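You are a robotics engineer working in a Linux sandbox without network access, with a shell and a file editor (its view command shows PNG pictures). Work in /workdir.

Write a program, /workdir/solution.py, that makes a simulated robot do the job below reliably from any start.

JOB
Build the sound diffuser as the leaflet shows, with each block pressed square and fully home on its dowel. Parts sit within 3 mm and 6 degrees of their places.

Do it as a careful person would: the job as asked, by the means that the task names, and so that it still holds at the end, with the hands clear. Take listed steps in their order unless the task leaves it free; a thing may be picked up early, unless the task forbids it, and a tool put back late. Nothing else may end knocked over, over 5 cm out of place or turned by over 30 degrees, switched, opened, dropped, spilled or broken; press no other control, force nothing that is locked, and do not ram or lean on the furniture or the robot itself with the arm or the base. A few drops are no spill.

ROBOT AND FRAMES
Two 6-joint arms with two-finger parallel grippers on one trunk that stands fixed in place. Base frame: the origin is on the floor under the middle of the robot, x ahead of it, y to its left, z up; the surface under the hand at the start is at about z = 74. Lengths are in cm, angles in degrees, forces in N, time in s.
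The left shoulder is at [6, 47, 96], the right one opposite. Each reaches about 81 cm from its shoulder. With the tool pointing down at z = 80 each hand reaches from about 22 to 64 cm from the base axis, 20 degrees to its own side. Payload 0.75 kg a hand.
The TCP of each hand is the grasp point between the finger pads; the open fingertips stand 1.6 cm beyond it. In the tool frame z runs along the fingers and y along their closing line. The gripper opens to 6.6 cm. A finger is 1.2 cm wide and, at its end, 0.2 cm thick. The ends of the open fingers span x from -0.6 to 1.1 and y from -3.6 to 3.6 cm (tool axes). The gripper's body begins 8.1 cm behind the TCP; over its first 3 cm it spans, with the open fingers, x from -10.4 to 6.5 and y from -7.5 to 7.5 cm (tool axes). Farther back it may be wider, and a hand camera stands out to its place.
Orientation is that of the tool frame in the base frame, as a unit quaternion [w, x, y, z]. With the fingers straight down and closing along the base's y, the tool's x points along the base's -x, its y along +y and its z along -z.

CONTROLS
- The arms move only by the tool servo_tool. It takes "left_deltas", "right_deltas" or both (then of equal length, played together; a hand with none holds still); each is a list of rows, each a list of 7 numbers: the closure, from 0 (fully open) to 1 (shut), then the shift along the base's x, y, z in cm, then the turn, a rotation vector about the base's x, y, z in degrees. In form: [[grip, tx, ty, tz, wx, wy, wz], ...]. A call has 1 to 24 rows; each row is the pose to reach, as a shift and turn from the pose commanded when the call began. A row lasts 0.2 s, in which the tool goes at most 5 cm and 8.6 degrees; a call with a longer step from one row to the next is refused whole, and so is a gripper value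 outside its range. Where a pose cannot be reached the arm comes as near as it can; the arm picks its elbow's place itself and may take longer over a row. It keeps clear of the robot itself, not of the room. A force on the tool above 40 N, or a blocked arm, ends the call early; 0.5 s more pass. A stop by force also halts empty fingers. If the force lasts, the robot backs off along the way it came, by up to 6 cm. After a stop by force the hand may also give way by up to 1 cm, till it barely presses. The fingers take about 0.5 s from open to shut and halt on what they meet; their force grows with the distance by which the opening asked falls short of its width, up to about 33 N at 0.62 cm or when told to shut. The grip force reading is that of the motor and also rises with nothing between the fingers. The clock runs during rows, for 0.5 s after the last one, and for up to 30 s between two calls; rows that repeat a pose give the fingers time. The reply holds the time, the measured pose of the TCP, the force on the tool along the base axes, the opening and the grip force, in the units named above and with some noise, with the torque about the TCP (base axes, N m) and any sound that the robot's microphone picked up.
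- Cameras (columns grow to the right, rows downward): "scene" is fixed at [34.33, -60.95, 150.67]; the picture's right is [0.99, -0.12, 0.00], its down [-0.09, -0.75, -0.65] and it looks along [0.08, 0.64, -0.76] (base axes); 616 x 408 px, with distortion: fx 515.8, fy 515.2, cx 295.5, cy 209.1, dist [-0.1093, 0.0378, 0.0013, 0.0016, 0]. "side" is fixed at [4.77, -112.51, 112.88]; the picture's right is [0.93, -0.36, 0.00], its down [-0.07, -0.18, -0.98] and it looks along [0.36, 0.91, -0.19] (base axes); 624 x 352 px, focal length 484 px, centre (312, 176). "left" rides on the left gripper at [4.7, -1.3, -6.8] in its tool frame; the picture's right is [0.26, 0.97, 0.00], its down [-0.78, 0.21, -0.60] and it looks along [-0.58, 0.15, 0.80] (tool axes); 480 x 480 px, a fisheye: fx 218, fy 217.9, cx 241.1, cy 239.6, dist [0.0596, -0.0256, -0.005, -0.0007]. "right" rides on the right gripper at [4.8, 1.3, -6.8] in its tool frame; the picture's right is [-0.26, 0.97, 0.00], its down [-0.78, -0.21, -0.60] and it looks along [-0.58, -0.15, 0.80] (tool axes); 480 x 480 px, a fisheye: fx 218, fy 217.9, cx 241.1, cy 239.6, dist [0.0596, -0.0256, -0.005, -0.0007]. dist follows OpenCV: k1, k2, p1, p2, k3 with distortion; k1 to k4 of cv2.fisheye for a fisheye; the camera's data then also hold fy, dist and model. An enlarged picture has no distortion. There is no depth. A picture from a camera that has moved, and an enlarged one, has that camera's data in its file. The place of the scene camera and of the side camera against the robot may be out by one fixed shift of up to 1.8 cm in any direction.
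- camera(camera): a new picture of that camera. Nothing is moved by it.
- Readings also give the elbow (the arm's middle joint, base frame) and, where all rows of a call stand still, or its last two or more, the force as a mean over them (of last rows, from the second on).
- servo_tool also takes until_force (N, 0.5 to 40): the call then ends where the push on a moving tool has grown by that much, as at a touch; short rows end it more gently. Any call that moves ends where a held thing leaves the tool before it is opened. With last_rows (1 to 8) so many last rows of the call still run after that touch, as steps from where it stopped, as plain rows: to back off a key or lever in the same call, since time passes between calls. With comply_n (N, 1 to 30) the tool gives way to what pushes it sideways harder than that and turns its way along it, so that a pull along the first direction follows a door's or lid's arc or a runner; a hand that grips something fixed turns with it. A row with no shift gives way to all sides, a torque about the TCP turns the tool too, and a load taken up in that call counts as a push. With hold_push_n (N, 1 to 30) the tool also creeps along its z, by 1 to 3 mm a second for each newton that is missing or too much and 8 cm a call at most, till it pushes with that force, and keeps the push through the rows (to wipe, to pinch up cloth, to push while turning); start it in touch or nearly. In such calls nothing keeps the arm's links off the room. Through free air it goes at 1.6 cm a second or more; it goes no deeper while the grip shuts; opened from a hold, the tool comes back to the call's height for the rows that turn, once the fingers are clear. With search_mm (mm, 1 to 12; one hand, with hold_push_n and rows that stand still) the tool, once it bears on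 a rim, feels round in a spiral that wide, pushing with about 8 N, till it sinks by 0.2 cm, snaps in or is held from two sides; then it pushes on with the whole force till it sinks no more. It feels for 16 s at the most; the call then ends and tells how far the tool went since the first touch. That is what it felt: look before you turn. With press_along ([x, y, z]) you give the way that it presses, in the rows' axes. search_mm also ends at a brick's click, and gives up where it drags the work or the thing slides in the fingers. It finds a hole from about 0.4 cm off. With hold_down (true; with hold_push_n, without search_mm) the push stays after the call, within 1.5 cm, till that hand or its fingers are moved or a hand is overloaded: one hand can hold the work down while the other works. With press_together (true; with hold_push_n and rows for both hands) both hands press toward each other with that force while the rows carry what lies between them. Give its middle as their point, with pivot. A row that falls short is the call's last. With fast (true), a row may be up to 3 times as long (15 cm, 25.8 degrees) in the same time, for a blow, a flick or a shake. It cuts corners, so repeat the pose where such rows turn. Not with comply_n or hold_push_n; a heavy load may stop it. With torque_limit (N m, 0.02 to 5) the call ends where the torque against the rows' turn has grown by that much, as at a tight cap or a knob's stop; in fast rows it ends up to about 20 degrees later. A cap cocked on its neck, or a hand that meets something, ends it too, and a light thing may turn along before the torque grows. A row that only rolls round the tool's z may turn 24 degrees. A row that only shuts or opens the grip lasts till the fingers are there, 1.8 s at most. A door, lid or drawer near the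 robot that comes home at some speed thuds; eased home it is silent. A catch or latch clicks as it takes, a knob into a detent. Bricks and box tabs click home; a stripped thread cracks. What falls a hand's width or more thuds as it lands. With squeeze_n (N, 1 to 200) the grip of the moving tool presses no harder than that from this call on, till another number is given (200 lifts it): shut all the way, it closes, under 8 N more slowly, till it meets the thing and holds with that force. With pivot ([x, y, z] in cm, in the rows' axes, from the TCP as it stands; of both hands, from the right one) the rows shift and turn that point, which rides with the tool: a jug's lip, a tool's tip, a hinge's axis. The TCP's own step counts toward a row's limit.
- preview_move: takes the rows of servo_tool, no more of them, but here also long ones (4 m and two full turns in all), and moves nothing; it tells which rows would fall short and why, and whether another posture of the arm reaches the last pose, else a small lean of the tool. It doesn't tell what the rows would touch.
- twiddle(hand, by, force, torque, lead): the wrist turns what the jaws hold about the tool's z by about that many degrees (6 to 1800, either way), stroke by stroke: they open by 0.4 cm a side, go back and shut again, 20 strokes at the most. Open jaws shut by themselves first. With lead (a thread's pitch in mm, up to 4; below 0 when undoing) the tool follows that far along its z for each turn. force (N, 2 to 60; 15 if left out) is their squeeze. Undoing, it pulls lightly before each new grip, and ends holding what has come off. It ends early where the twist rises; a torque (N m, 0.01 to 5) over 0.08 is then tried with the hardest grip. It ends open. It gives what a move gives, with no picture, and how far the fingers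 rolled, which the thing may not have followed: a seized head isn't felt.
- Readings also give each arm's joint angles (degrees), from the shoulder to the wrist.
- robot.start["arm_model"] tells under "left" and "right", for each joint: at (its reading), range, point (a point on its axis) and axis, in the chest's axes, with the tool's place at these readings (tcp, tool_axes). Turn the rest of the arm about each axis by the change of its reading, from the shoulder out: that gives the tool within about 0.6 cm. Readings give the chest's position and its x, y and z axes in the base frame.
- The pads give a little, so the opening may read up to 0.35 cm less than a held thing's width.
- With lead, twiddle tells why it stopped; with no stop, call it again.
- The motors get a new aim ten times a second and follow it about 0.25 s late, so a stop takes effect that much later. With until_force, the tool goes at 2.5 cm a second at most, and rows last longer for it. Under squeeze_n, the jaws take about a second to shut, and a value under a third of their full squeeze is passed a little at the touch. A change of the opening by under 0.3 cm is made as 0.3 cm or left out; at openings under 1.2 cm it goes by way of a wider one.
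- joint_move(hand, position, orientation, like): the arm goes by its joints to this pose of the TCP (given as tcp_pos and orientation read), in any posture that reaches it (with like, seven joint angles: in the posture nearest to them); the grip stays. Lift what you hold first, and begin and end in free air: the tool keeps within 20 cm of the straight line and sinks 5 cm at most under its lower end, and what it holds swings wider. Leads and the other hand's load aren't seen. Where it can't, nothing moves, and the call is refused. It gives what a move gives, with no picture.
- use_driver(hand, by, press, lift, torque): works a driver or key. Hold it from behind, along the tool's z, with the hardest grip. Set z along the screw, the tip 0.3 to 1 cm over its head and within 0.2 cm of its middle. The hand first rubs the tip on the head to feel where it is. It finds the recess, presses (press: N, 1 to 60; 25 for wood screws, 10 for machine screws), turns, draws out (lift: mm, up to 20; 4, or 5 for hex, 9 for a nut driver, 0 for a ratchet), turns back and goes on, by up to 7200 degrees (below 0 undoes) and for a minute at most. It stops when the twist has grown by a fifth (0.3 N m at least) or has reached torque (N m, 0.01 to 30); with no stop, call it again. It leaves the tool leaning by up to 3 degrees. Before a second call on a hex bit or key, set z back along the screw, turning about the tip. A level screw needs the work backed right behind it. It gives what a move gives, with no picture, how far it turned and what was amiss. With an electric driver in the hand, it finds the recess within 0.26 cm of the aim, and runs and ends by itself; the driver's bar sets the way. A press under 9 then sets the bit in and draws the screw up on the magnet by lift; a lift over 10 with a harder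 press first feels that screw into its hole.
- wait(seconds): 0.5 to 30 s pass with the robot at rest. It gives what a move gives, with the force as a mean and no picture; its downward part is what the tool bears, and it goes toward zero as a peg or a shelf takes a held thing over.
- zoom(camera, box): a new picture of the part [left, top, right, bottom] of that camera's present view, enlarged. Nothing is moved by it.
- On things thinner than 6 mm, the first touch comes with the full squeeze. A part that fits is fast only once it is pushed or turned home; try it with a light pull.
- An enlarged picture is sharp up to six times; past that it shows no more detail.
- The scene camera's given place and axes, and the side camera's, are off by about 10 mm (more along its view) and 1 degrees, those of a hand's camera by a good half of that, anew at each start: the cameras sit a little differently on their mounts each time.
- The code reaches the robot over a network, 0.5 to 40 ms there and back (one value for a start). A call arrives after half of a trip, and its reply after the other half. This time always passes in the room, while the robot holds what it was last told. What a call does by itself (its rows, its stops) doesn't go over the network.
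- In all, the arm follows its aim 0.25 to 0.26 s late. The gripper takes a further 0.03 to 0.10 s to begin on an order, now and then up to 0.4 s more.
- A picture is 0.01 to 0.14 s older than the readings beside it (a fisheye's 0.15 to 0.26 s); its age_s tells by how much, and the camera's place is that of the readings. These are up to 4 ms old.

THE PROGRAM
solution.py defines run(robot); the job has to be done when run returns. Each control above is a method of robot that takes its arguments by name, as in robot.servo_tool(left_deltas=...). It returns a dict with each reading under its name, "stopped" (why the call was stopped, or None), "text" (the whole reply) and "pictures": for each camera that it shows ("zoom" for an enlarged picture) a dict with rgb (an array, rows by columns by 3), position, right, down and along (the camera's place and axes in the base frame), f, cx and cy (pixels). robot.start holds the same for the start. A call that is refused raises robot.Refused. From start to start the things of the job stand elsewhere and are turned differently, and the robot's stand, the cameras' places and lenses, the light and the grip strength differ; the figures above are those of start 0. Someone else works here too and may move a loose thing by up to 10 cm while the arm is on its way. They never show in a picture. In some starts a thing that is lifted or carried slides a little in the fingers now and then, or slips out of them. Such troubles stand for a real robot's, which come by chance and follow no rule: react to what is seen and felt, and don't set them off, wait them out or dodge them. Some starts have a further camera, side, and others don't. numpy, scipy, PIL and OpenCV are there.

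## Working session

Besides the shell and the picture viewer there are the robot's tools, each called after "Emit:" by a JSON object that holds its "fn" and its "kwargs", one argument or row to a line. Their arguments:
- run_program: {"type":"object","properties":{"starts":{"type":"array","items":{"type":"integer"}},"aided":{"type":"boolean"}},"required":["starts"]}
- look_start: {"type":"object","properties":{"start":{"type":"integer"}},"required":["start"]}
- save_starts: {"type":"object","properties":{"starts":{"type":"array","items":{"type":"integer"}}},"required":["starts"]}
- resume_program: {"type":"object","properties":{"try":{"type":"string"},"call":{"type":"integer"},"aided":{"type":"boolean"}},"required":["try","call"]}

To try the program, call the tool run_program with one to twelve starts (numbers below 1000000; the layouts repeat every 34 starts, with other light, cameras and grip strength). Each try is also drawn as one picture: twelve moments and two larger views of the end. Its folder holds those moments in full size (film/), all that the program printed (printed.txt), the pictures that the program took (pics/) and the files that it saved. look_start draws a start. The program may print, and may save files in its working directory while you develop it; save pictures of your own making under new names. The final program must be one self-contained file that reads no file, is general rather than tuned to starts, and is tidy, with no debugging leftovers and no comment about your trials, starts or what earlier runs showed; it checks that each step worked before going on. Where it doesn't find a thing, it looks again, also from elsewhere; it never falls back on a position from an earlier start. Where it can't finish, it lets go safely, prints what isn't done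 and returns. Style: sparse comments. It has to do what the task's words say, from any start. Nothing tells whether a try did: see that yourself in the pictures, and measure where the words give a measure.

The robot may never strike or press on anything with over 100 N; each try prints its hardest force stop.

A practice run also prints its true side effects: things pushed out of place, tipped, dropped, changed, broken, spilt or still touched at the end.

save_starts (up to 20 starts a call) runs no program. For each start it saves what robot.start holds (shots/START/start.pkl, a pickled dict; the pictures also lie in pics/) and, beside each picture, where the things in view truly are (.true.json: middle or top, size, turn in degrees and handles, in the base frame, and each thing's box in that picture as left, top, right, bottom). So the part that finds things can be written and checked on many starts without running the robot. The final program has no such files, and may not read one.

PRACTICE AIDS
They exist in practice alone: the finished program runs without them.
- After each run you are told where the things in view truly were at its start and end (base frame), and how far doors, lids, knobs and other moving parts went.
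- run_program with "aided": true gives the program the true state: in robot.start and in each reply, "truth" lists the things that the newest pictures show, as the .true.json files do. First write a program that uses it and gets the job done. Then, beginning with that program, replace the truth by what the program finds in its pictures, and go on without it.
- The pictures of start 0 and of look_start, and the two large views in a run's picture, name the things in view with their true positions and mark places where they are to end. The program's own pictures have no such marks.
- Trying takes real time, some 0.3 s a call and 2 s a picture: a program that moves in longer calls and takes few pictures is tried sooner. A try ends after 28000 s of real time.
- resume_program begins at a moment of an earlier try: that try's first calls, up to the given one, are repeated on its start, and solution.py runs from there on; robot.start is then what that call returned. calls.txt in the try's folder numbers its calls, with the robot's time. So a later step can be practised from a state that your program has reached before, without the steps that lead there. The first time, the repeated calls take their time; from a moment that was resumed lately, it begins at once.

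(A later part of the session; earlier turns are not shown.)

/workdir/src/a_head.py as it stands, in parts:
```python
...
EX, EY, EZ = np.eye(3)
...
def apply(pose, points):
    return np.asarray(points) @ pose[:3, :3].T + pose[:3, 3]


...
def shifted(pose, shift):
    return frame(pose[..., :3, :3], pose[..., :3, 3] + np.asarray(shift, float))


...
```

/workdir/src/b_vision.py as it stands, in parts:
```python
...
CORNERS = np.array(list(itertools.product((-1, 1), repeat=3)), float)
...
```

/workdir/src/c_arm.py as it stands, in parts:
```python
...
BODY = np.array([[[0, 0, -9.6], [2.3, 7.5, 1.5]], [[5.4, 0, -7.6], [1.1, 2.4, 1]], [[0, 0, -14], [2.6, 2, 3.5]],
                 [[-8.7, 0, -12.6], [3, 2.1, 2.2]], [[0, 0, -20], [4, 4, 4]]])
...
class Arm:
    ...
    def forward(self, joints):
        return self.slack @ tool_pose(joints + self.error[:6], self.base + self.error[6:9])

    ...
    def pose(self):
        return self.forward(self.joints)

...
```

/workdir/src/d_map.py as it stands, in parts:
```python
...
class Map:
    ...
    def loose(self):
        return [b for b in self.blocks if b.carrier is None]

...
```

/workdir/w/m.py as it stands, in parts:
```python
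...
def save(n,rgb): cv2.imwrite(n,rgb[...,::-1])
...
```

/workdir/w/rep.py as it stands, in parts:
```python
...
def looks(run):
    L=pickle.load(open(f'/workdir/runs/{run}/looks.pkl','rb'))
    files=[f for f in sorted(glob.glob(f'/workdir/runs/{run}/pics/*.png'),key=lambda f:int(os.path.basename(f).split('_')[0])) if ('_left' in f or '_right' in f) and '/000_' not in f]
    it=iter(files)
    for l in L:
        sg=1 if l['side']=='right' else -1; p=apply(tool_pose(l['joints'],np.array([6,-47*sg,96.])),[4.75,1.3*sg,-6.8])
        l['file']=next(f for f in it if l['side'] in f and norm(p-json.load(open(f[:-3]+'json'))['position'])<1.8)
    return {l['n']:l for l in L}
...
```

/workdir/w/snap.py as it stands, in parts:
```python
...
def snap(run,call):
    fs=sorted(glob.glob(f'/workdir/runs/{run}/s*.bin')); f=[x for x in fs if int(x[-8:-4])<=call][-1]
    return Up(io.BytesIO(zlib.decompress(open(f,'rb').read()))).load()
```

```bash
cd /workdir/src; cat e_plan.py
```

```text
# ---------------------------------------------------------------- planning

STEEPEST = np.cos(np.radians(61))
STAND = (17.5, 88.5)  # front and top of the robot's own stand
# From a shoulder to a cell, within which a block can be lifted over its neighbours and lowered with ease.
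COMFORT = {"cream": 60.0, "teal": 59.5, "orange": 58.0, "brown": 56.0}
# Square, askew and at a stretch: the cost that will do, angles askew, changes of lean,
# how far the pads are drawn back, how near to an edge they may come, and the caution.
ASKEW = (0, -14, 14, -27, 27)
GRASP_TIERS = ((4, (0,), (0,), (0, 0.5, 1), 0.9, 0.0), (9, ASKEW, (0,), (0, 0.5, 1), 0.9, 0.0),
               (9, ASKEW, (-5, 0, 5), (1, 2), 0.45, -0.1))


class Terrain:
    """The height of all that a hand or its load may meet; what lies beyond the bounds is taken to be tall."""

    def __init__(self, things, bounds):
        (right, left, far), x, y = bounds, GRID[..., 0], GRID[..., 1]
        aside = np.clip(2 * (np.maximum(right - y, y - left) - 8), 0, 14)
        heights = np.float32(TABLE + np.maximum(2 * (x - far), aside))
        boxes = [box for thing in things for box in thing.boxes()]
        for board in [t for t in things if t.kind == "board"]:
            half = np.array([DOWEL_RADIUS, DOWEL_RADIUS, DOWEL_TOP / 2])
            boxes += [(board.pose @ frame(origin=d + half[2] * EZ), half) for d in board.dowels]
        for pose, half in boxes:
            rows, columns = on_grid(apply(pose, CORNERS * half))
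            patch = np.s_[rows.min():rows.max() + 1, columns.min():columns.max() + 1]
            start, run = apply(inverse(pose), GRID[patch]), np.where(np.abs(pose[2, :3]) < 1e-9, 1e-9, pose[2, :3])
            a, b = (-half - start) / run, (half - start) / run
            enter, leave = np.minimum(a, b).max(-1), np.maximum(a, b).min(-1)
            heights[patch] = np.maximum(heights[patch], TABLE + leave * (enter < leave))
        self.layers = {0: heights}

    def clearance(self, poses, points, *radii):
        """For each radius: how far the points of each pose stay above all that lies within it."""
        out = np.zeros((len(radii), len(poses)))
        for first in range(0, len(poses), 4000):
            world = carried(poses[first:first + 4000], points)
            index = on_grid(world)
            for k, radius in enumerate(radii):
                if radius not in self.layers:
                    self.layers[radius] = grown(self.layers[0], radius)
                heights = np.where(world[..., 0] < STAND[0] + radius, STAND[1], self.layers[radius][index])
                out[k, first:first + 4000] = (world[..., 2] - heights).min(-1)
        return out

    def room_below(self, block, radius):
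        return self.clearance(np.eye(4)[None], block.points(), radius)[0, 0]


def carried(poses, points):
    """The points as each of the poses places them."""
    rows = np.float32(poses[:, :3]).reshape(-1, 4) @ np.float32(np.c_[points, np.ones(len(points))]).T
    return rows.reshape(len(poses), 3, len(points)).transpose(0, 2, 1)


def finger_points(opening):
    out = []
    for z in (TIP, 0.8, -0.2, -1.5, -3.4, -5.3):
        half, inner, outer = (np.interp(-z, -FINGER[:, 0], column) for column in FINGER.T[1:])
        out += [[x, side * (opening / 2 + y), z] for side in (-1, 1) for x in (-half, half) for y in (inner, outer)]
    return np.array(out)


BODY_POINTS = np.vstack([at + lattice(half, np.maximum(half / 1.4 + 1.6, 2).astype(int)) for at, half in BODY[:-1]]
                        + [BODY[-1, 0] + lattice(BODY[-1, 1], (3, 3, 2))])


def hand_points(arm):
    points = [BODY_POINTS, finger_points(arm.gap)]
    if arm.load:
        points.append(apply(arm.load.local, lattice(arm.load.half, (3, 3, 5))))
    return np.vstack(points)


def hold_cost(arm, tools, terrain, opening=PINCH, rise=4.0, caution=0.0):
    """How awkward it is to have the hand at each pose and to leave it upward; infinite if that can't be."""
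    cost = np.full(len(tools), np.inf)
    use = np.flatnonzero(norm(tools[:, :3, 3] - HAND * tools[:, :3, 2] - arm.base) < UPPER + FOREARM + 1)
    joints = np.stack([arm.solve(shifted(tools[use], h * EZ)) for h in (0, rise)])
    spare = np.minimum(joints - LOW, HIGH - joints).min(0)
    keep = spare.min(-1) > max(0.5 + 8 * caution, 0.1)
    use, spare = use[keep], spare[keep]
    tight, easy = terrain.clearance(tools[use], finger_points(opening + 4 * caution), 0.25, 0.75)
    close, far = terrain.clearance(tools[use], BODY_POINTS, 1.0, 2.5)
    tilt = np.degrees(np.arccos(np.clip(-tools[use, 2, 2], -1, 1)))
    value = (0.6 * (np.clip(1 - spare / 14, 0, 1) ** 2).sum(-1) + 0.25 * (tilt / 45) ** 3
             + 0.3 * np.clip(0.8 - easy, 0, 1) + 0.3 * np.clip(1 - far / 2, 0, 1))
    cost[use] = np.where((tight > 0.25 + caution) & (close > 0.6 + 2 * caution), value, np.inf)
    return cost


def grasp_frames(lean, spot, twist=np.eye(3)):
    """The tool in a block's frame: fingers leaning from its axis by lean, the pads at spot."""
    turn = ry(180 - lean) @ twist
    return frame(turn, spot - PAD * turn[..., 2])


def grasp_classes(kind):
    """Rows of lean and of the pads' place along the block."""
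    reach = max(LENGTH[kind] / 2 - 1.2, 0.55)
    shares = (0.0, 0.5, 1.0) if reach > 1 else (1.0,)
    return np.unique([(lean, share * reach * end + 0.0) for lean in range(-180, 180, 15) for share in shares
                      for end in (-1, 1) if end * np.cos(np.radians(lean)) > -0.01], axis=0)


def strain(kind, tools, poses):
    """The cost of the block's weight twisting it in the fingers."""
    lever = norm((tools[..., :3, 3] + PAD * tools[..., :3, 2] - poses[..., :3, 3])[..., :2])
    return 0.5 * (lever * LENGTH[kind] / 42) ** 2


def skyline(world, cell):
    """How far above its seat a block has to be to pass over what stands round the cell."""
    near = [b.length for b in world.seated() if np.abs(np.subtract(b.cell, cell)).max() == 1]
    return max(near + [DOWEL_TOP - FLOOR])


def distances(arms, points):
    return np.array([norm(points[..., :2] - arm.base[:2]) for arm in arms])


class Plan:
    """The cheapest chains of regrasps that bring a block of one kind to one of the cells.

    With no cells, the block goes out of the way: off the reserved area, and handy for a board at the goal.
    """

    def __init__(self, world, kind, cells=(), reserved=0, goal=None, without=()):
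        self.world, self.kind, self.cells, self.errand = world, kind, cells, (cells, reserved, goal)
        self.things = [t for t in world.things() if t not in without]
        self.terrain = Terrain(self.things, world.bounds)
        self.classes = grasp_classes(kind)
        self.grasps = grasp_frames(self.classes[:, 0], self.classes[:, 1:] * EZ)
        self.places, self.place_cost = self.free_places(reserved)
        tables = {arm: self.costs(arm, self.places, self.grasps, 0.1).min(1) for arm in world.arms}
        seats = {arm: self.seat_costs(arm, self.grasps, 0.1).min((0, 1), initial=np.inf) for arm in world.arms}
        self.onward = np.full(len(self.places), np.inf) if cells else self.parking_costs(tables, goal)
        for _ in range(5):
            rest = (self.place_cost + self.onward)[:, None]
            self.held = {arm: np.minimum(seats[arm], (tables[arm] + rest).min(0, initial=np.inf)) for arm in tables}
            if cells:
                self.onward = 1 + np.min([(tables[arm] + self.held[arm]).min(1) for arm in tables], axis=0)

    def free_places(self, reserved):
        world, half = self.world, np.array([SIDE, SIDE, LENGTH[self.kind]]) / 2
        blocked = (1 - world.usable * (world.grey if self.kind == "cream" else 1)) | reserved
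        spots = ground(3.0).reshape(-1, 3) + np.r_[world.dice.uniform(-1.5, 1.5, 2), 0]
        handy = (distances(world.arms, spots).min(0) < 61) & (np.abs(spots[:, 1]) < 54)
        spots = spots[handy & (blocked[on_grid(spots)] == 0)]
        yaws = np.arange(0, 360, 30) + world.dice.uniform(0, 30)
        turns = np.concatenate([rz(yaws[:3]), rz(yaws) @ ry(90), rz(yaws[:3]) @ ry(180)])
        places = frame(turns, spots[:, None] + (np.abs(turns[:, 2]) @ half)[:, None] * EZ).reshape(-1, 4, 4)
        points = lattice(half, (3, 3, 2 + int(half[2])))
        places = places[~grown(blocked, 1.25)[on_grid(carried(places, points))].any(1)]
        crowded = self.terrain.clearance(places, points, 1.25, 2.5, 4.0) < -0.5
        room = MESH * cv2.distanceTransform(world.usable, cv2.DIST_L2, 3)[on_grid(carried(places, points))].min(1)
        fringe = np.maximum(1 - room / (2 * (places[:, 2, 3] - TABLE) + 1), 0)
        remote = norm(places[:, :3, 3] - world.board.pose[:3, 3])
        cost = 0.15 * crowded[1] + 0.1 * crowded[2] + 0.6 * fringe + 0.004 * remote
        return places[~crowded[0]], cost[~crowded[0]]

    def parking_costs(self, tables, goal):
        """Prefers low blocks that the arm nearest to the goal takes up again with ease."""
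        arms, goal = self.world.arms, self.world.board.pose[:3, 3] if goal is None else goal
        easiest = tables[arms[distances(arms, goal).argmin()]][:, np.abs(self.classes[:, 0]) < 50].min(1)
        return 0.5 * np.minimum(easiest, 2) + 0.2 * (self.places[:, 2, 3] - TABLE)

    def costs(self, arm, poses, grasps, caution=0.0, rise=4.0):
        """For each pose of the block, quarter turn about its axis and grasp."""
        options = (SPINS[:, None] @ grasps).reshape(-1, 4, 4)
        rising = np.einsum("pj,gjk->pgk", poses[:, 2, :3], options[:, :3, 1:3])
        near = norm(poses[:, :2, 3] - arm.base[:2]) < 75
        steep = rising[..., 1] < -STEEPEST - min(caution, 0)
        pose, option = np.nonzero(steep & (np.abs(rising[..., 0]) < 0.6) & near[:, None])
        tools, cost = poses[pose] @ options[option], np.full(rising.shape[:2], np.inf)
        cost[pose, option] = hold_cost(arm, tools, self.terrain, PINCH, rise, caution)
        cost[pose, option] += strain(self.kind, tools, poses[pose])
        return cost.reshape(len(poses), 4, len(grasps))

    def seat_costs(self, arm, grasps, caution):
        """For each cell, quarter turn and grasp; the camera sees best from a little below the fingers' line."""
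        lean = np.degrees(np.arctan2(grasps[:, 0, 2], -grasps[:, 2, 2]) * np.sign(grasps[:, 1, 1]))
        depth = LENGTH[self.kind] / 2 - (grasps[:, 2, 3] + PAD * grasps[:, 2, 2])
        extra = 0.3 * ((lean - 12) / 18) ** 2 + 0.25 * np.maximum(depth - 1.5, 0)
        extra[np.abs(lean - 12) >= 40 - 30 * caution] = np.inf
        seats = [self.costs(arm, self.seat(c)[None], grasps, caution, skyline(self.world, c) + 1.5) for c in self.cells]
        return np.reshape(seats, (len(seats), 4, len(grasps))) + extra

    def seat(self, cell):
        return self.world.board.pose @ seat_pose(self.kind, cell)

    def destination(self, arm, gap):
        """For the block in the hand: the cost, the pose to bring it to and the cell, if that is its seat.

        On the table it is let go that gap above its place.
        """
        block, grasp = arm.load, inverse(arm.load.local)[None]
        options = [(np.inf, None, None)]
        if len(self.places):
            rest = 0.5 + self.place_cost + np.minimum(self.onward, 20) + block.setbacks(self.places)
            cost = self.costs(arm, shifted(self.places, gap * EZ), grasp, -0.05)[..., 0] + rest[:, None]
            place, spin = np.unravel_index(cost.argmin(), cost.shape)
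            options.append((cost.min(), self.places[place] @ SPINS[spin], None))
        if self.cells and block.hole_odds >= SURE:
            seats = np.array([self.seat(c) for c in self.cells])
            cost = self.seat_costs(arm, grasp, -0.1)[..., 0] + block.setbacks(seats)[:, None]
            cell, spin = np.unravel_index(cost.argmin(), cost.shape)
            options.append((cost.min(), seats[cell] @ SPINS[spin], self.cells[cell]))
        return min(options, key=lambda o: o[0])

    def pickup(self, block, obstacles=()):
        """The best way to take up a block: its cost, the arm, the tool in the block's frame and the opening."""
        terrain = Terrain([*self.things, *obstacles], self.world.bounds)
        best = (np.inf, None, None, None)
        for enough, angles, leans, backs, margin, caution in GRASP_TIERS:
            variants = np.array(list(itertools.product(range(len(self.classes)), leans, backs, angles, angles)))
            classes, more, back, tip, twist = variants[:, 0].astype(int), *variants.T[1:]
            lean, along, room = self.classes[classes, 0] + more, self.classes[classes, 1], block.half - margin
            spot = np.clip(along[:, None] * EZ - back[:, None] * ry(180 - lean)[..., 2], -room, room)
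            askew = np.hypot(tip, twist)
            extra = 0.15 * back - 25 * caution + np.where(askew > 32, np.inf, (askew > 0) * 1.3 + (askew / 20) ** 2)
            grasps = (SPINS[:, None] @ grasp_frames(lean, spot, rx(tip) @ rz(twist))).reshape(-1, 4, 4)
            tools, opening = block.pose @ grasps, OPEN if len(angles) > 1 else PINCH
            for arm in self.world.arms:
                cost = np.tile(self.held[arm][classes] + extra, 4) + strain(self.kind, tools, block.pose)
                use = np.flatnonzero((cost < best[0]) & (tools[:, 2, 2] < -STEEPEST) & (np.abs(tools[:, 2, 1]) < 0.6))
                cost = cost[use] + hold_cost(arm, tools[use], terrain, opening, 4.0, caution)
                cost += block.setbacks(tools[use], True)
                cost += 0.0006 * np.abs(arm.solve(tools[use]) - arm.joints).max(-1, initial=0)
                if cost.min(initial=np.inf) < best[0]:
                    best = (cost.min(), arm, grasps[use[cost.argmin()]], opening)
            if best[0] < enough:
                break
        return best

    def easiest(self, blocks):
        return min([(self.pickup(b)[0], b) for b in blocks] + [(np.inf, None)], key=lambda o: o[0])


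def board_slide(world, gain):
    """The shift that brings the free cells within easy reach, or None if none is better by that gain."""
    board, blocks, cells = world.board, world.loose(), world.pending()
    shifts = np.array([(x, y, 0) for x in np.arange(-27, 10, 1.0) for y in np.arange(-25, 26, 1.0)])
    shifts = shifts[(norm(shifts) == 0) | (norm(shifts) > 2.9)]
    still = norm(shifts).argmin()
    middles = apply(board.pose, [cell_centre(c) for c in cells]) + shifts[:, None]
    excess = distances(world.arms, middles) - [COMFORT[PLAN[r][c]] for r, c in cells]
    overhang = world.edge - board.corners()[:, 0].min() - shifts[:, 0]
    cost = 1.5 * np.maximum(excess.min(0), 0).max(1) + 3 * np.maximum(overhang, 0)
    if cost[still] < gain:
        return None
    outline = carried(shifted(board.pose, shifts), lattice([OUTER + 2.0, OUTER + 2.0, 0], (16, 16, 1)))
    off = (1 - world.usable)[on_grid(outline)] | (outline[..., 0] < GRID[0, 0, 0])
    cost += 0.4 * np.maximum(off.sum(1) - 4, 0) * (np.arange(len(shifts)) != still)
    for k, arm in enumerate(world.arms):
        for kind in STEPS:
            own = sum(b.kind == kind and distances(world.arms, b.pose[:3, 3])[1 - k] > 64 for b in blocks)
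            served = (excess[k] < 2) @ np.array([PLAN[r][c] == kind for r, c in cells], float)
            cost += 0.4 * np.maximum(own - served, 0)
    ways = unit(board.dowels[norm(board.dowels) > 5] @ board.pose[:3, :3].T)
    cost += 0.06 * norm(shifts) * (1 + 3 * np.arccos(np.clip(unit(shifts) @ ways.T, -1, 1)).min(1))
    room = ((distances(world.arms, GRID) < 60) * world.usable).sum((1, 2)) + 1
    bother = {b: 0.8 * room.max() / room[distances(world.arms, b.pose[:3, 3]).argmin()] + 3 * b.stuck for b in blocks}
    order = np.argsort(cost)[:200]
    total = cost[order] + [sum(bother[b] for b in in_the_way(world, shifts[k])) for k in order]
    best = order[total.argmin()]
    return shifts[best] if best != still and cost[best] < cost[still] - gain / 2 else None


def swept(board, shift, margin):
    return footprint(np.vstack([board.corners(), board.corners() + shift]), margin)


def in_the_way(world, shift, margin=1.0):
    lead = 2.0 * unit(shift)
    area = swept(Board(shifted(world.board.pose, lead)), shift - lead, margin)
    return [b for b in world.loose() if area[on_grid(b.points())].any()]


def board_handle(world, shift):
    """For pulling the board by a dowel or a seated block that leads the way: arm, tool pose and width, or None."""
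    board, terrain, best = world.board, world.terrain(), (np.inf, None)
    grips = [(c, DOWEL_TOP - 0.3, 2 * DOWEL_RADIUS, 15) for c in world.pending()]
    for cell, height, width, step in grips + [(b.cell, FLOOR + b.length - 1.2, SIDE, 90) for b in world.seated()]:
        turns = (rz(np.arange(0, 360, step))[:, None] @ ry(180 - np.array([-15, 0, 15, 30, 45]))).reshape(-1, 3, 3)
        tools = board.pose @ frame(turns, cell_centre(cell) + height * EZ - PAD * turns[..., 2])
        offset = board.pose[:3, :3] @ cell_centre(cell)
        astray = 0.5 * norm(np.cross(offset, unit(shift))) - 0.3 * offset @ unit(shift)
        for arm in world.arms:
            cost = astray + hold_cost(arm, tools, terrain, width + 1.6)
            cost[~(arm.reaches(shifted(tools, shift), 3) & arm.reaches(shifted(tools, shift + 4 * EZ), 3))] = np.inf
            if cost.min() < best[0]:
                best = (cost.min(), (arm, tools[cost.argmin()], width))
    return best[1]


def touching(point):
    """Poses of the tool with the lowest edge of both fingertips at the point's height, and their tilts."""
    bearings, tilts = np.reshape(np.meshgrid(np.arange(0, 360, 15.0), np.arange(-60, 61, 10.0)), (2, -1))
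    turns = pointing(bearings, tilts)
    return frame(turns, point - TIP * turns[..., 2] + FINGER[0, 1] * np.abs(turns[:, 2, :1]) * EZ), tilts


def nudging(plan, block):
    """A push on a side of the block that leaves it easier to take: arm, first pose, stroke and outcome; or None.

    The plan is one without that block.
    """
    world, best = plan.world, (np.inf, None)
    level = [k for k in range(3) if abs(block.pose[2, k]) < 0.2]
    sides = [(a, b, sign) for a, b in itertools.permutations(level, 2) for sign in (-1, 1)]

    def stretch(pose):
        axes = pose[:3, [2] if 2 in level else level].T
        return distances(world.arms, pose[:3, 3] + 15 * np.vstack([axes, -axes])).min()

    for (a, b, sign), share, size in itertools.product(sides, (-0.7, 0, 0.7), (0.55, 1.0)):
        way, lever = -sign * block.pose[:3, a], share * block.half[b] * block.pose[:3, b]
        inertia, length = (block.half[a] ** 2 + block.half[b] ** 2) / 3, size * (2.0 + block.half[b] / 2)
        step = np.r_[inertia * way, np.degrees(np.cross(lever, way))] * length / (inertia + lever @ lever)
        twin = Block(block.kind, nudged(block.pose, step))
        if not world.area[on_grid(twin.corners())].all() or plan.terrain.room_below(twin, 0.25) < -1.5:
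            continue
        start = block.pose[:3, 3] + lever - (block.half[a] + 2.2) * way
        tools, stroke = touching(np.r_[start[:2], TABLE + 2.0])[0], (length + 1.5) * way
        before, after = (Terrain([*plan.things, t], world.bounds) for t in (block, twin))
        ends = shifted(tools, length * way)
        cost = np.array([hold_cost(arm, tools, before, NARROW) + hold_cost(arm, ends, after, NARROW)
                         + np.where(arm.reaches(shifted(tools, stroke)), 0, np.inf) for arm in world.arms])
        if cost.min() < np.inf:
            no_loss = stretch(twin.pose) < max(stretch(block.pose) - 0.5, 54)
            outlook = min(plan.pickup(twin, [twin])[0], 15 if no_loss else np.inf) + 0.3 * stretch(twin.pose)
            arm, option = np.unravel_index(cost.argmin(), cost.shape)
            choice = (cost.min() + outlook + world.dice.uniform(), (world.arms[arm], tools[option], stroke, twin.pose))
            best = min(best, choice, key=lambda o: o[0])
    return best[1]


def tamping(world, block):
    """The arm, and the tool in the block's frame, for pressing on its top with the fingertips; or None."""
    tools, tilts = touching(block.pose[:3, 3] + block.half[2] * EZ)
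    terrain = Terrain([t for t in world.things() if t is not block], world.bounds)
    cost = np.array([hold_cost(arm, tools, terrain, NARROW, 3.0, 0.1) + (tilts / 30) ** 2
                     + 0.003 * np.abs(arm.solve(tools) - arm.joints).max(-1) for arm in world.arms])
    arm, option = np.unravel_index(cost.argmin(), cost.shape)
    return (world.arms[arm], inverse(block.pose) @ tools[option]) if cost.min() < np.inf else None


def viewpoint(world, arms, point, axis=None):
    """An arm and a new pose from which its camera sees the point, if an axis is given rather along that; or None."""
    dice, terrain, options = world.dice, world.terrain(), []
    boxes = [box for thing in world.things() for box in thing.boxes()]
    for arm in arms:
        bearings, wide = heading(point - arm.base) + dice.normal(0, 40, 900), 22 if arm.load else 11
        turns = pointing(bearings, dice.uniform(0, 55, 900), dice.uniform(-180, 180, 900))
        aims = apply(arm.lens_pose(), dice.uniform([-wide, -12, 20], [wide, -2, 28], (900, 3)))
        tools = frame(turns, point - (turns @ aims[..., None])[..., 0])
        if arm.load:
            tools = tools[~hidden(aims, arm.lens_pose()[:3, 3], [(arm.load.local, arm.load.half + 1)])]
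        tools = tools[arm.reaches(tools, 4) & (terrain.clearance(tools, hand_points(arm), 2.5)[0] > 4)]
        for tool in tools[:30]:
            eye = (tool @ arm.lens_pose())[:3, 3]
            way = unit(eye - point)
            cost = 0.004 * np.abs(arm.solve(tool) - arm.joints).max() + dice.uniform(0, 0.6)
            if axis is not None:
                cost += 3 * hidden((point + 7 * way)[None], eye, boxes)[0] - 3 * abs(way @ axis)
            options.append((cost, arm, tool))
    return min(options, key=lambda o: o[0])[1:] if options else None


def route(arm, goal, terrain):
    """A path of postures to the goal, raised at the shoulder as far as the terrain asks."""
    share = np.linspace(0, 1, 41)[:, None]
    direct, points = arm.joints + share * (goal - arm.joints), hand_points(arm)
    ends = terrain.clearance(arm.forward(direct[[0, -1]]), points, 1.5)[0]
    wanted, best = min(1.5, ends.min() - 0.2), (-np.inf, None)
    for lift in (0, 2, 4, 6, 9, 12, 16, 20, 25):
        for ramp in (3, 8, 40):
            path = direct - lift * np.minimum(ramp * np.minimum(share, 1 - share), 1) * np.eye(6)[1]
            dense = path[:-1] + np.linspace(0, 1, 4)[1:, None, None] * np.diff(path, axis=0)
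            clear = terrain.clearance(arm.forward(dense.reshape(-1, 6)), points, 1.5).min()
            if clear >= wanted:
                return path[1:]
            best = max(best, (clear, path[1:]), key=lambda b: b[0])
    return best[1]
```

```bash
cd /workdir/runs; grep -n -B14 -A10 "force on tool passed" 027_start52345/out.txt | cut -c1-220; grep -n "bear" 027_start999998/out.txt | cut -c1-200 | head -20
```

```text
65: 214       bear True 7.7 [-3.4  0.8  1.6] stopped in row 17 (left hand): the force on the tool changed by as much as was asked; the  miss [-0.    0.01 -0.09]
101: 302       bear True 6.4 [-2.3  1.3  2.2] stopped in row 18 (left hand): the force on the tool passed its limit at 41 N (the reading miss [-0.02 -0.09  0.05]
135: 380       bear True 3.6 [-3.2  2.8  0.4] stopped in row 20 (left hand): the force on the tool changed by as much as was asked; the  miss [-0.02 -0.06  0.01]
168: 465       bear True 7.9 [-5.5  4.1  0. ] stopped in row 11 (left hand): the force on the tool changed by as much as was asked; the  miss [0.02 0.04 0.02]
194: 530       bear True 8.6 [-0.9 -0.7  3.9] stopped in row 18 (left hand): the force on the tool changed by as much as was asked; the  miss [ 0.04 -0.03  0.04]
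229: 621       bear True 6.3 [-0.3  0.   2.1] stopped in row 16 (left hand): the force on the tool changed by as much as was asked; the  miss [0.02 0.07 0.02]
255: 688       bear True 9.3 [ 0.8 -0.1  2.4] stopped in row 19 (left hand): the force on the tool changed by as much as was asked; the  miss [-0.08 -0.13  0.04]
285: 753       bear True 3.6 [-4.   1.5 -0.9] stopped in row 18 (left hand): the force on the tool changed by as much as was asked; the  miss [-0.15 -0.09 -0.05]
327: 860       bear True 4.9 [ 9.1 -7.   7.1] stopped in row 18 (left hand): the force on the tool changed by as much as was asked; the  miss [-0.07 -0.05  0.02]
364: 950       bear True 3.9 [ 1.3 -0.9  3.1] stopped in row 17 (left hand): the force on the tool changed by as much as was asked; the  miss [ 0.05  0.02 -0.05]
411:1074       bear True 3.0 [-12.6   5.8  -2.1] stopped in row 16 (left hand): the force on the tool changed by as much as was asked; the  miss [-0.   -0.07  0.01]
450:1172       bear True 4.6 [ 2.1 -1.9  3.6] stopped in row 16 (left hand): the force on the tool changed by as much as was asked; the  miss [-0.03 -0.16  0.02]
489:1273       bear True 8.4 [-5.7  4.7 -2.4] stopped in row 15 (left hand): the force on the tool changed by as much as was asked; the  miss [-0.02 -0.09  0.02]
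538:1396       bear True 8.3 [-4.2  1.3 -0.5] stopped in row 12 (left hand): the force on the tool changed by as much as was asked; the  miss [0.07 0.08 0.07]
```

```bash
cd /workdir/runs; ls 027_start52345 | grep -v '^s[0-9]'; cat 027_start52345/printed.txt | head; grep -n -B16 -A6 "held thing left\|thing left the tool" 027_start1041/out.txt | cut -c1-200 | sed -n 1,140p
```

```text
calls.txt
film
film.png
looks.pkl
out.txt
pics
printed.txt
solution.py
7-  33    v007 c26 r n13 sup 0.94/527 slack 0.05/0.10
8-  49    v008 c32 l n13 sup 0.93/452 slack 0.01/0.02
9-  52    v009 c35 l n14 sup 0.95/375 slack 0.02/0.04
10-  56    v010 c38 l n14 sup 0.98/295 slack 0.01/0.05
11-  60    v011 c40 l n14 sup 0.95/473 slack 0.05/0.09
12-  63    v012 c42 l n14 sup 0.96/359 slack 0.02/0.04
13-  68    v013 c44 l n14 sup 0.96/423 slack 0.02/0.07
14-  72    v014 c46 l n14 sup 0.93/495 slack 0.02/0.12
15-  72 SURVEYED [-62.    37.    70.91] cr2.5/8.0 cr2.5/8.0 cr2.5/8.0 te2.5/0.0 or2.5/5.1 br2.5/3.2 br2.5/0.0 br2.5/6.7 or2.5/5.0 te2.5/0.0 or2.5/8.0 te2.5/4.0 or2.5/5.0 cr1.3/3.5
16-  72 FETCH aside right brown(40.3,-20.7,76.0) cost 1.0 tilt 0 open 5.0 hole 0.0 q [ 37.  34. 101.   2.  46.  60.]
17-  88    v015 c52 r n14 sup 0.96/286 slack 0.07/0.09
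18-  90    v016 c54 r n14 sup 0.96/241 slack 0.06/0.07
19-  92       line miss [-0.13 -0.2  -0.12]
20-  93       gap 3.92
21-  95    v017 c58 r n14 sup 0.82/80 slack 0.01/0.09 load 0.97 [0. 0. 0.]
22-  95 PLACE lying [ 47.41 -39.14] 0 tilt 0
23:  97 TROUBLE stopped in row 5 (right hand): the held thing left the tool; the commanded pose is now the measured one gap 0.0 [-2.1 -0.7 -1.1]
24-  97    drop brown(44.9,-27.1,82.3)
25- 100    drop cream(43.1,-27.1,75.5)
26- 100    v018 c62 r n14 sup 0.85/320 slack 0.03/0.03 +cream(43.3,-28.2,75.5) +brown(41.3,-21.9,76.0)
27- 100 SEARCH 0 [4, 3, 4, 2] board 2.5
28- 105    v019 c66 r n14 sup 0.90/255 slack 0.03/0.07
29- 105 FETCH aside right brown(47.0,-12.5,76.0) cost 1.0 tilt 0 open 5.0 hole 8.0 q [39. 50. 67.  3. 63. 18.]
--
160- 458    v084 c284 r n14 sup 0.88/327 slack 0.08/0.12
161- 458 FETCH aside left orange(53.9,27.3,76.0) cost 1.7 tilt 30 open 5.0 hole 8.0 q [-10.  50.  74. -35.  64. -67.]
162- 468    v085 c288 l n14 sup 0.97/289 slack 0.11/0.32
163- 470    v086 c290 l n14 sup 0.94/257 slack 0.08/0.14
164- 472       line miss [-0.07 -0.01 -0.18]
165- 473       gap 3.91
166- 474    v087 c294 l n14 sup 0.82/136 slack 0.06/0.19 load 0.95 [0. 0. 0.]
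167- 474 PLACE lying [40.61 -3.94] 0 tilt 30
168- 490    v088 c298 l n14 sup 0.84/293 slack 0.06/0.24 load 0.95 [-0.01 -0.01  0.23]
169- 492       line miss [-0.12 -0.25  0.16]
170- 496    v089 c302 l n14 sup 0.91/417 slack 0.02/0.14
171- 496 SLIDE left [-8. 18.  0.] 0.76 tilt 15 from [58.48  4.06] -80.84107055652696
172- 503    v090 c306 l n14 sup 0.92/273 slack 0.06/0.05
173- 505    v091 c308 l n14 sup 0.91/244 slack 0.05/0.04
174- 507       line miss [0.01 0.06 0.04]
175- 508       gap 0.76
176: 511 TROUBLE stopped in row 9 (left hand): the held thing left the tool; the commanded pose is now the measured one gap 0.0 [-3.1  1.7  0.7]
177- 513    v092 c314 l n14 sup 0.93/226 slack 0.06/0.10
178- 513 SEARCH 0 [4, 3, 4, 3] board 0.8
179- 517    v093 c319 l n14 sup 0.94/338 slack 0.06/0.10
180- 517 SLIDE left [-6. 15.  0.] 0.76 tilt 0 from [55.95  8.02] -84.04104540804312
181- 521    v094 c322 l n14 sup 0.90/234 slack 0.03/0.25
182- 523    v095 c324 l n14 sup 0.96/216 slack 0.03/0.10
183- 525       line miss [-0.06 -0.18 -0.11]
184- 526       gap 0.76
185: 531 TROUBLE stopped in row 18 (left hand): the held thing left the tool; the commanded pose is now the measured one gap 0.0 [ 3.2 -0.9  1. ]
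186- 533    v096 c330 l n14 sup 0.95/315 slack 0.08/0.08
187- 533 SEARCH 0 [4, 3, 4, 3] board 0.8
188- 537    v097 c334 l n14 sup 0.95/440 slack 0.04/0.18
189- 537 FETCH  left cream(36.0,2.9,75.5) cost 0.3 tilt 15 open 5.0 hole 8.0 q [-50.  47.  76. -19.  54.  81.]
190- 540    v098 c336 l n14 sup 0.94/185 slack 0.06/0.11
191- 542    v099 c338 l n14 sup 0.96/171 slack 0.05/0.19
192- 544       line miss [-0.01 -0.03 -0.01]
193- 545       gap 3.92
194: 547 TROUBLE stopped in row 5 (left hand): the held thing left the tool; the commanded pose is now the measured one gap 0.0 [ 0.5 -0.5  0.4]
195- 547    drop cream(36.2,3.0,78.5)
196- 550    v100 c344 l n14 sup 0.95/187 slack 0.05/0.15 +cream(36.2,3.3,75.5)
197- 550 SEARCH 0 [3, 3, 4, 3] board 1.6
198- 553    v101 c348 l n14 sup 0.92/348 slack 0.04/0.10
199- 553 FETCH  left cream(36.2,3.3,75.5) cost 0.3 tilt 15 open 5.0 hole 6.4 q [-49.  47.  74. -19.  57.  87.]
200- 556    v102 c350 l n14 sup 0.95/185 slack 0.06/0.09
--
269- 720       line miss [-0.01  0.1   0.05] at [-0.1  -0.01  0.15]
270- 720    v131 c456 l n14 sup 0.83/272 slack 0.06/0.11 load 0.97 [ 0.   -0.02  0.4 ] err [-0.01  0.04  0.16 -0.46  0.84  0.45]
271- 721       press 14  F [ 8.8 -6.8 14.5] miss [ 0.12 -0.02 -0.16] at [ 0.02  0.13 -0.  ]
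272- 723       press 2  F [ 1.9 -0.2  5.1] miss [-0.02 -0.03  0.01] at [0.04 0.11 0.01]
273- 726    v132 c461 l n14 sup 0.91/423 slack 0.09/0.10
274- 726 SECURE cream(44.4,26.0,77.6) [-0.01  0.    0.02  0.42 -0.16  0.28]
275- 729    v133 c464 l n14 sup 0.91/386 slack 0.03/0.06
276- 731       line miss [0.06 0.07 0.07]
277- 735       bear True 4.8 [-1.2  0.3  4. ] stopped in row 18 (left hand): the force on the tool changed by as much as was asked; the  miss [0.06 0.07 0.06]
278- 738    v134 c469 l n14 sup 0.92/436 slack 0.04/0.05
279- 738    fixed [-0.03 -0.02  0.01  0.66 -0.17  0.22]
280- 738 FETCH  right cream(43.7,-9.6,75.5) cost 1.8 tilt 15 open 5.0 hole 8.0 q [38. 51. 67. 19. 66. 72.]
281- 747    v135 c474 r n14 sup 0.88/296 slack 0.03/0.06
282- 749    v136 c476 r n14 sup 0.97/363 slack 0.08/0.04
283- 751       line miss [-0.14 -0.06 -0.19]
284- 752       gap 3.92
285: 755 TROUBLE stopped in row 7 (right hand): the held thing left the tool; the commanded pose is now the measured one gap 0.0 [6.9 5.5 1.2]
286- 755    drop cream(43.7,-9.7,84.4)
287- 757    drop orange(39.0,-17.4,76.0)
288- 757    v137 c482 r n14 sup 0.95/232 slack 0.01/0.08 +cream(39.3,-12.2,76.0) +orange(39.0,-17.4,76.0)
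289- 757 SEARCH 0 [3, 3, 4, 3] board 2.5
290- 764    v138 c486 r n14 sup 0.96/273 slack 0.10/0.22
291- 764 SEARCH 1 [3, 3, 4, 3] board 2.5
```

```bash
cd /workdir/runs; grep -n -B16 -A24 "TROUBLE stopped in row 5" 027_start52345/out.txt | cut -c1-260; grep -c "bear" 027_start52345/out.txt;  grep "bear" 027_start52345/out.txt | cut -c1-150
```

```text
442-1054    v193 c706 r n14 sup 0.90/559 slack 0.03/0.07 load 0.96 [-0.02  0.02 -0.2 ] err [ 0.01 -0.02  2.01  0.15 -0.01 -0.43] orange(30.2,6.8,80.6)0.5
443-1058       line miss [ 0.09 -0.06  0.2 ] at [0.06 0.09 0.85]
444-1059       line miss [-0.01 -0.06 -0.02] at [0.07 0.01 0.08]
445-1059    v194 c710 r n14 sup 0.90/576 slack 0.03/0.07 load 0.97 [-0.02  0.01 -0.28] err [0.06 0.05 0.07 0.54 0.   0.07] orange(30.2,6.8,80.6)0.5
446-1061       press 14  F [ 2.6  4.9 17.8] miss [ 0.01 -0.07 -0.16] at [ 0.07  0.02 -0.09]
447-1062       press 2  F [-4.1 -7.8  2.8] miss [-0.    0.01  0.01] at [ 0.06  0.01 -0.08]
448-1066    v195 c715 r n14 sup 0.93/645 slack 0.02/0.02 orange(30.1,6.8,80.6)0.6
449-1066 SECURE brown(38.3,-1.6,82.0) [ 0.03  0.04 -0.08 -0.4  -0.08  0.12]
450-1069    v196 c718 r n14 sup 0.88/789 slack 0.04/0.06
451-1071       line miss [0.05 0.01 0.12]
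452-1073       bear True 11.9 [-3.3 -4.4 -0.2] stopped in row 9 (right hand): the force on the tool changed by as much as was asked; the  miss [ 0.05 -0.    0.14]
453-1076    v197 c723 r n14 sup 0.89/788 slack 0.07/0.14
454-1076    fixed [ 0.05  0.01 -0.09 -0.47  0.02  0.23]
455-1076 FETCH  right brown(31.2,-28.7,76.0) cost 2.2 tilt 45 open 5.0 hole 8.0 q [  7.  27. 140.  84.  45.  16.]
456-1082    v198 c726 r n14 sup 0.91/255 slack 0.06/0.14
457-1084    v199 c728 r n14 sup 0.78/188 slack 0.04/0.08 board(36.3,4.6,74.1)0.5
458:1086 TROUBLE stopped in row 5 (right hand): the force on the tool passed its limit at 50 N (the readings are from after the gap 5.02 [1.4 0.2 1.6]
459-1088    v200 c731 r n14 sup 0.90/283 slack 0.07/0.12
460-1088 FETCH  right brown(31.2,-28.7,76.1) cost 2.4 tilt 30 open 5.0 hole 8.0 q [  16.   20.  139.   70.   31. -141.]
461-1098    v201 c735 r n14 sup 0.93/409 slack 0.04/0.19
462-1100    v202 c737 r n14 sup 0.91/413 slack 0.03/0.15
463-1102       line miss [0.3  0.03 0.05]
464-1103       gap 3.93
465-1104    v203 c741 r n14 sup 0.92/196 slack 0.05/0.11 load 0.92 [0. 0. 0.]
466-1104 PLACE up [ 43.97 -13.86] 0 tilt 60
467-1114    v204 c744 r n14 sup 0.83/60 slack 0.07/0.10 load 0.88 [0.01 0.01 0.15]
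468-1116       line miss [0.04 0.   0.12]
469-1120    v205 c748 r n14 sup 0.92/128 slack 0.01/0.06
470-1120 FETCH  right brown(44.0,-13.8,80.0) cost 0.5 tilt 15 open 5.0 hole 8.0 q [ 44.  29.  90. -10.  50.  45.]
471-1130    v206 c751 r n14 sup 0.85/311 slack 0.02/0.15
472-1132    v207 c753 r n14 sup 0.85/303 slack 0.04/0.08
473-1134       line miss [ 0.08  0.02 -0.01]
474-1135       gap 3.93
475-1137    v208 c757 r n14 sup 0.78/185 slack 0.04/0.06 load 0.97 [0. 0. 0.]
476-1137 SEAT (2, 1) brown right tilt 15 q [ 59.  47.  52.  10.  68. -34.]
477-1144    v209 c760 r n14 sup 0.85/488 slack 0.08/0.08 load 0.96 [-0.01  0.01  0.1 ] err [-0.07 -0.12 10.73 -0.22 -0.36 -0.13]
478-1146       line miss [-0.15  0.02 -0.54] at [ 0.14 -0.05  9.05]
479-1146    v210 c762 r n14 sup 0.89/478 slack 0.03/0.07 load 0.95 [ 0.   -0.01  0.03] err [ 0.18 -0.08  9.03 -0.62 -0.92  0.38]
480-1150       line miss [ 0.03 -0.16 -0.78] at [0.33 0.18 7.37]
481-1152       line miss [-0.02 -0.19 -0.8 ] at [ 0.45 -0.13  5.8 ]
482-1156       line miss [ 0.08 -0.13 -0.27] at [ 0.35 -0.    4.88]
14
 212       bear True 9.2 [-2.4  3.3  2.2] stopped in row 15 (left hand): the force on the tool changed by as much as was asked; the  miss [ 0.1  -0.02
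 287       bear True 7.2 [-0.8 -1.6  1.9] stopped in row 15 (right hand): the force on the tool changed by as much as was asked; the miss [ 0.07  0.04
 325       bear True 8.7 [-4.9 -6.9  1.5] stopped in row 13 (right hand): the force on the tool changed by as much as was asked; the miss [ 0.04 -0.02
 372       bear True 6.7 [ 0.1 -0.1  3. ] stopped in row 15 (left hand): the force on the tool changed by as much as was asked; the  miss [0.1  0.05 0
 436       bear True 4.7 [2.1 4.1 3.7] stopped in row 16 (right hand): the force on the tool changed by as much as was asked; the miss [-0.   -0.05  0
 519       bear True 3.6 [-1.2  0.4  0.4] stopped in row 18 (left hand): the force on the tool changed by as much as was asked; the  miss [-0.07 -0.11
 620       bear True 5.1 [0.5 0.9 2.5] stopped in row 17 (right hand): the force on the tool changed by as much as was asked; the miss [ 0.18 -0.05  0
 696       bear True 12.5 [-0.9 -1.5  1.8] stopped in row 13 (right hand): the force on the tool changed by as much as was asked; the miss [ 0.13 -0.0
 780       bear True 12.1 [ 5.5 -6.5  4.1] stopped in row 9 (left hand): the force on the tool changed by as much as was asked; the c miss [-0.02  0.0
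 862       bear True 8.1 [ 0.8 -2.8  1.9] stopped in row 18 (left hand): the force on the tool changed by as much as was asked; the  miss [-0.06  0.02
 986       bear True 3.9 [-3.2  4.  -0.8] stopped in row 17 (left hand): the force on the tool changed by as much as was asked; the  miss [ 0.07 -0.13
1073       bear True 11.9 [-3.3 -4.4 -0.2] stopped in row 9 (right hand): the force on the tool changed by as much as was asked; the  miss [ 0.05 -0. 
1183       bear True 14.4 [ -7.1 -13.2  -2.5] stopped in row 8 (right hand): the force on the tool changed by as much as was asked; the  miss [-0.03  
1319       bear True 7.5 [ 9.2 -9.4  8.1] stopped in row 17 (left hand): the force on the tool changed by as much as was asked; the  miss [-0.12 -0.04
```

```bash
cd /workdir/w; cat show.py; cat snap.py; sed -n 726,732p ../runs/027_start52345/calls.txt | cut -c1-400
```

```text
from rep import *
run=sys.argv[1]; L=looks(run); ims=[]
ns=[int(a) for a in sys.argv[2:]]
for n in ns:
    l=L[n]; v=view_of(l); T=things_of(l)
    tr=Trace(v,T,[b for t in T for b in t.boxes()],3)
    ims.append(draw(v,[tr],T,s=2 if len(ns)<3 else 1))
save('a.png',mont(ims,3 if len(ns)>2 else 2))
from rep import *
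import io,zlib
class Up(pickle.Unpickler):
    def persistent_load(s,n): return None if n in('robot','troubles') else globals()[n]
def snap(run,call):
    fs=sorted(glob.glob(f'/workdir/runs/{run}/s*.bin')); f=[x for x in fs if int(x[-8:-4])<=call][-1]
    return Up(io.BytesIO(zlib.decompress(open(f,'rb').read()))).load()
726 1082.4 s camera
727 1084.3 s servo_tool
728 1084.4 s camera
729 1086.0 s servo_tool
730 1087.6 s servo_tool
731 1087.6 s camera
732 1089.3 s joint_move
```

```bash
cd /workdir/w; python show.py 027_start52345 198 199 200 202
```

```text
(no output)
```

View /workdir/w/a.png

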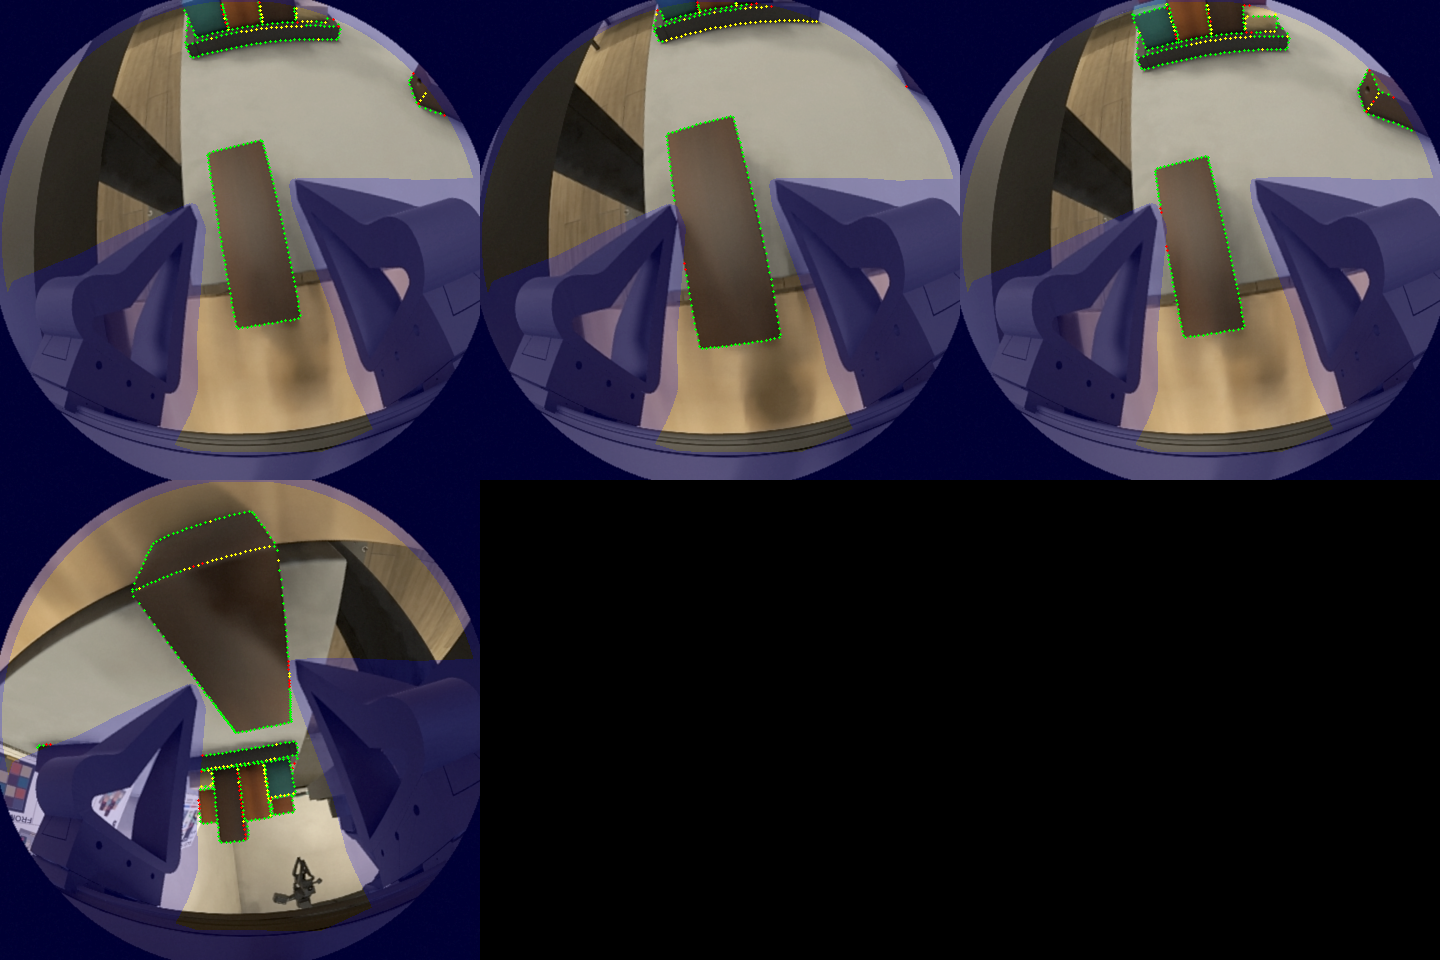

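```bash
cd /workdir/w; cat > q1.py <<'E'
from snap import *
run='027_start52345'
J=snap(run,724); W=J.world; a=J.arms[0]
L=looks(run)
for n in (198,199,200):
    l=L[n]; a.error=l['error']; a.slack=np.eye(4); p=a.forward(l['joints']); print(n,l['joints'].round(1)); print(p.round(2))
l=L[199]; p=a.forward(l['joints'])
p2=shifted(p,-2.5*EZ)
for nm,(at,half) in zip('rail cam motor bracket wrist'.split(),BODY):
    c=apply(p2,at+CORNERS*half); print(nm,c.min(0).round(1),c.max(0).round(1))
print([ (t['name'] if 'name' in t else t) for t in (l['truth'] or [])][:30] if isinstance(l['truth'],list) else l['truth'])
print([(b.kind,b.pose[:3,3].round(1),b.pose[:3,2].round(2)) for b in W.loose()], W.edge, W.board.pose[:3,3])
E
python q1.py
```

```text
198 [  6.7  13.8 141.   73.4  48.   31.1]
[[ -0.05   1.    -0.02  31.45]
 [  0.71   0.05   0.71 -29.47]
 [  0.71   0.02  -0.71  82.53]
 [  0.     0.     0.     1.  ]]
199 [  7.1  20.9 139.8  78.8  46.2  23.9]
[[ -0.04   1.    -0.03  31.79]
 [  0.71   0.05   0.71 -29.23]
 [  0.71   0.01  -0.71  79.5 ]
 [  0.     0.     0.     1.  ]]
200 [  7.   13.7 139.8  75.4  48.4  30.6]
[[ -0.06   1.     0.    32.5 ]
 [  0.69   0.04   0.72 -28.92]
 [  0.72   0.04  -0.69  83.14]
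 [  0.     0.     0.     1.  ]]
rail [ 24.4 -39.1  81. ] [ 39.7 -32.9  86.6]
cam [ 29.3 -32.4  84.7] [ 34.2 -29.2  87.7]
motor [ 30.  -43.5  82.6] [ 34.4 -34.7  91.2]
bracket [ 30.2 -48.   76.1] [ 34.8 -40.5  83.5]
wrist [ 28.  -49.2  85.4] [ 36.6 -37.5  96.9]
['diffuser board', 'cream block', 'cream block', 'cream block', 'cream block', 'teal block', 'teal block', 'teal block', 'orange block', 'orange block', 'orange block', 'orange block', 'brown block', 'brown block', 'brown block', 'blue plug']
[('brown', array([ 31.2, -28.7,  76. ]), array([ 0.05, -1.  ,  0.  ])), ('brown', array([ 57.9, -16.2,  76. ]), array([ 0.97, -0.25, -0.  ]))] 25.25 [36.33  4.65 74.07]
```

```bash
cd /workdir; ls shots/52345/pics shots/52345; python - <<'E'
from PIL import Image
import glob
fs=sorted(glob.glob('/workdir/shots/52345/pics/*.png'))
ims=[Image.open(f).convert('RGB') for f in fs if 'scene' in f or 'side' in f]
W=sum(i.width for i in ims)*2; H=max(i.height for i in ims)*2
o=Image.new('RGB',(W,H)); x=0
for i in ims: o.paste(i.resize((i.width*2,i.height*2)),(x,0)); x+=i.width*2
o.save('/workdir/w/a.png'); print(o.size, 52345%34)
E
```

```text
shots/52345:
pics
start.pkl

shots/52345/pics:
000_left.json
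000_left.png
000_left.true.json
000_right.json
000_right.png
000_right.true.json
000_scene.json
000_scene.png
000_scene.true.json
000_side.json
000_side.png
000_side.true.json
(2480, 816) 19
```

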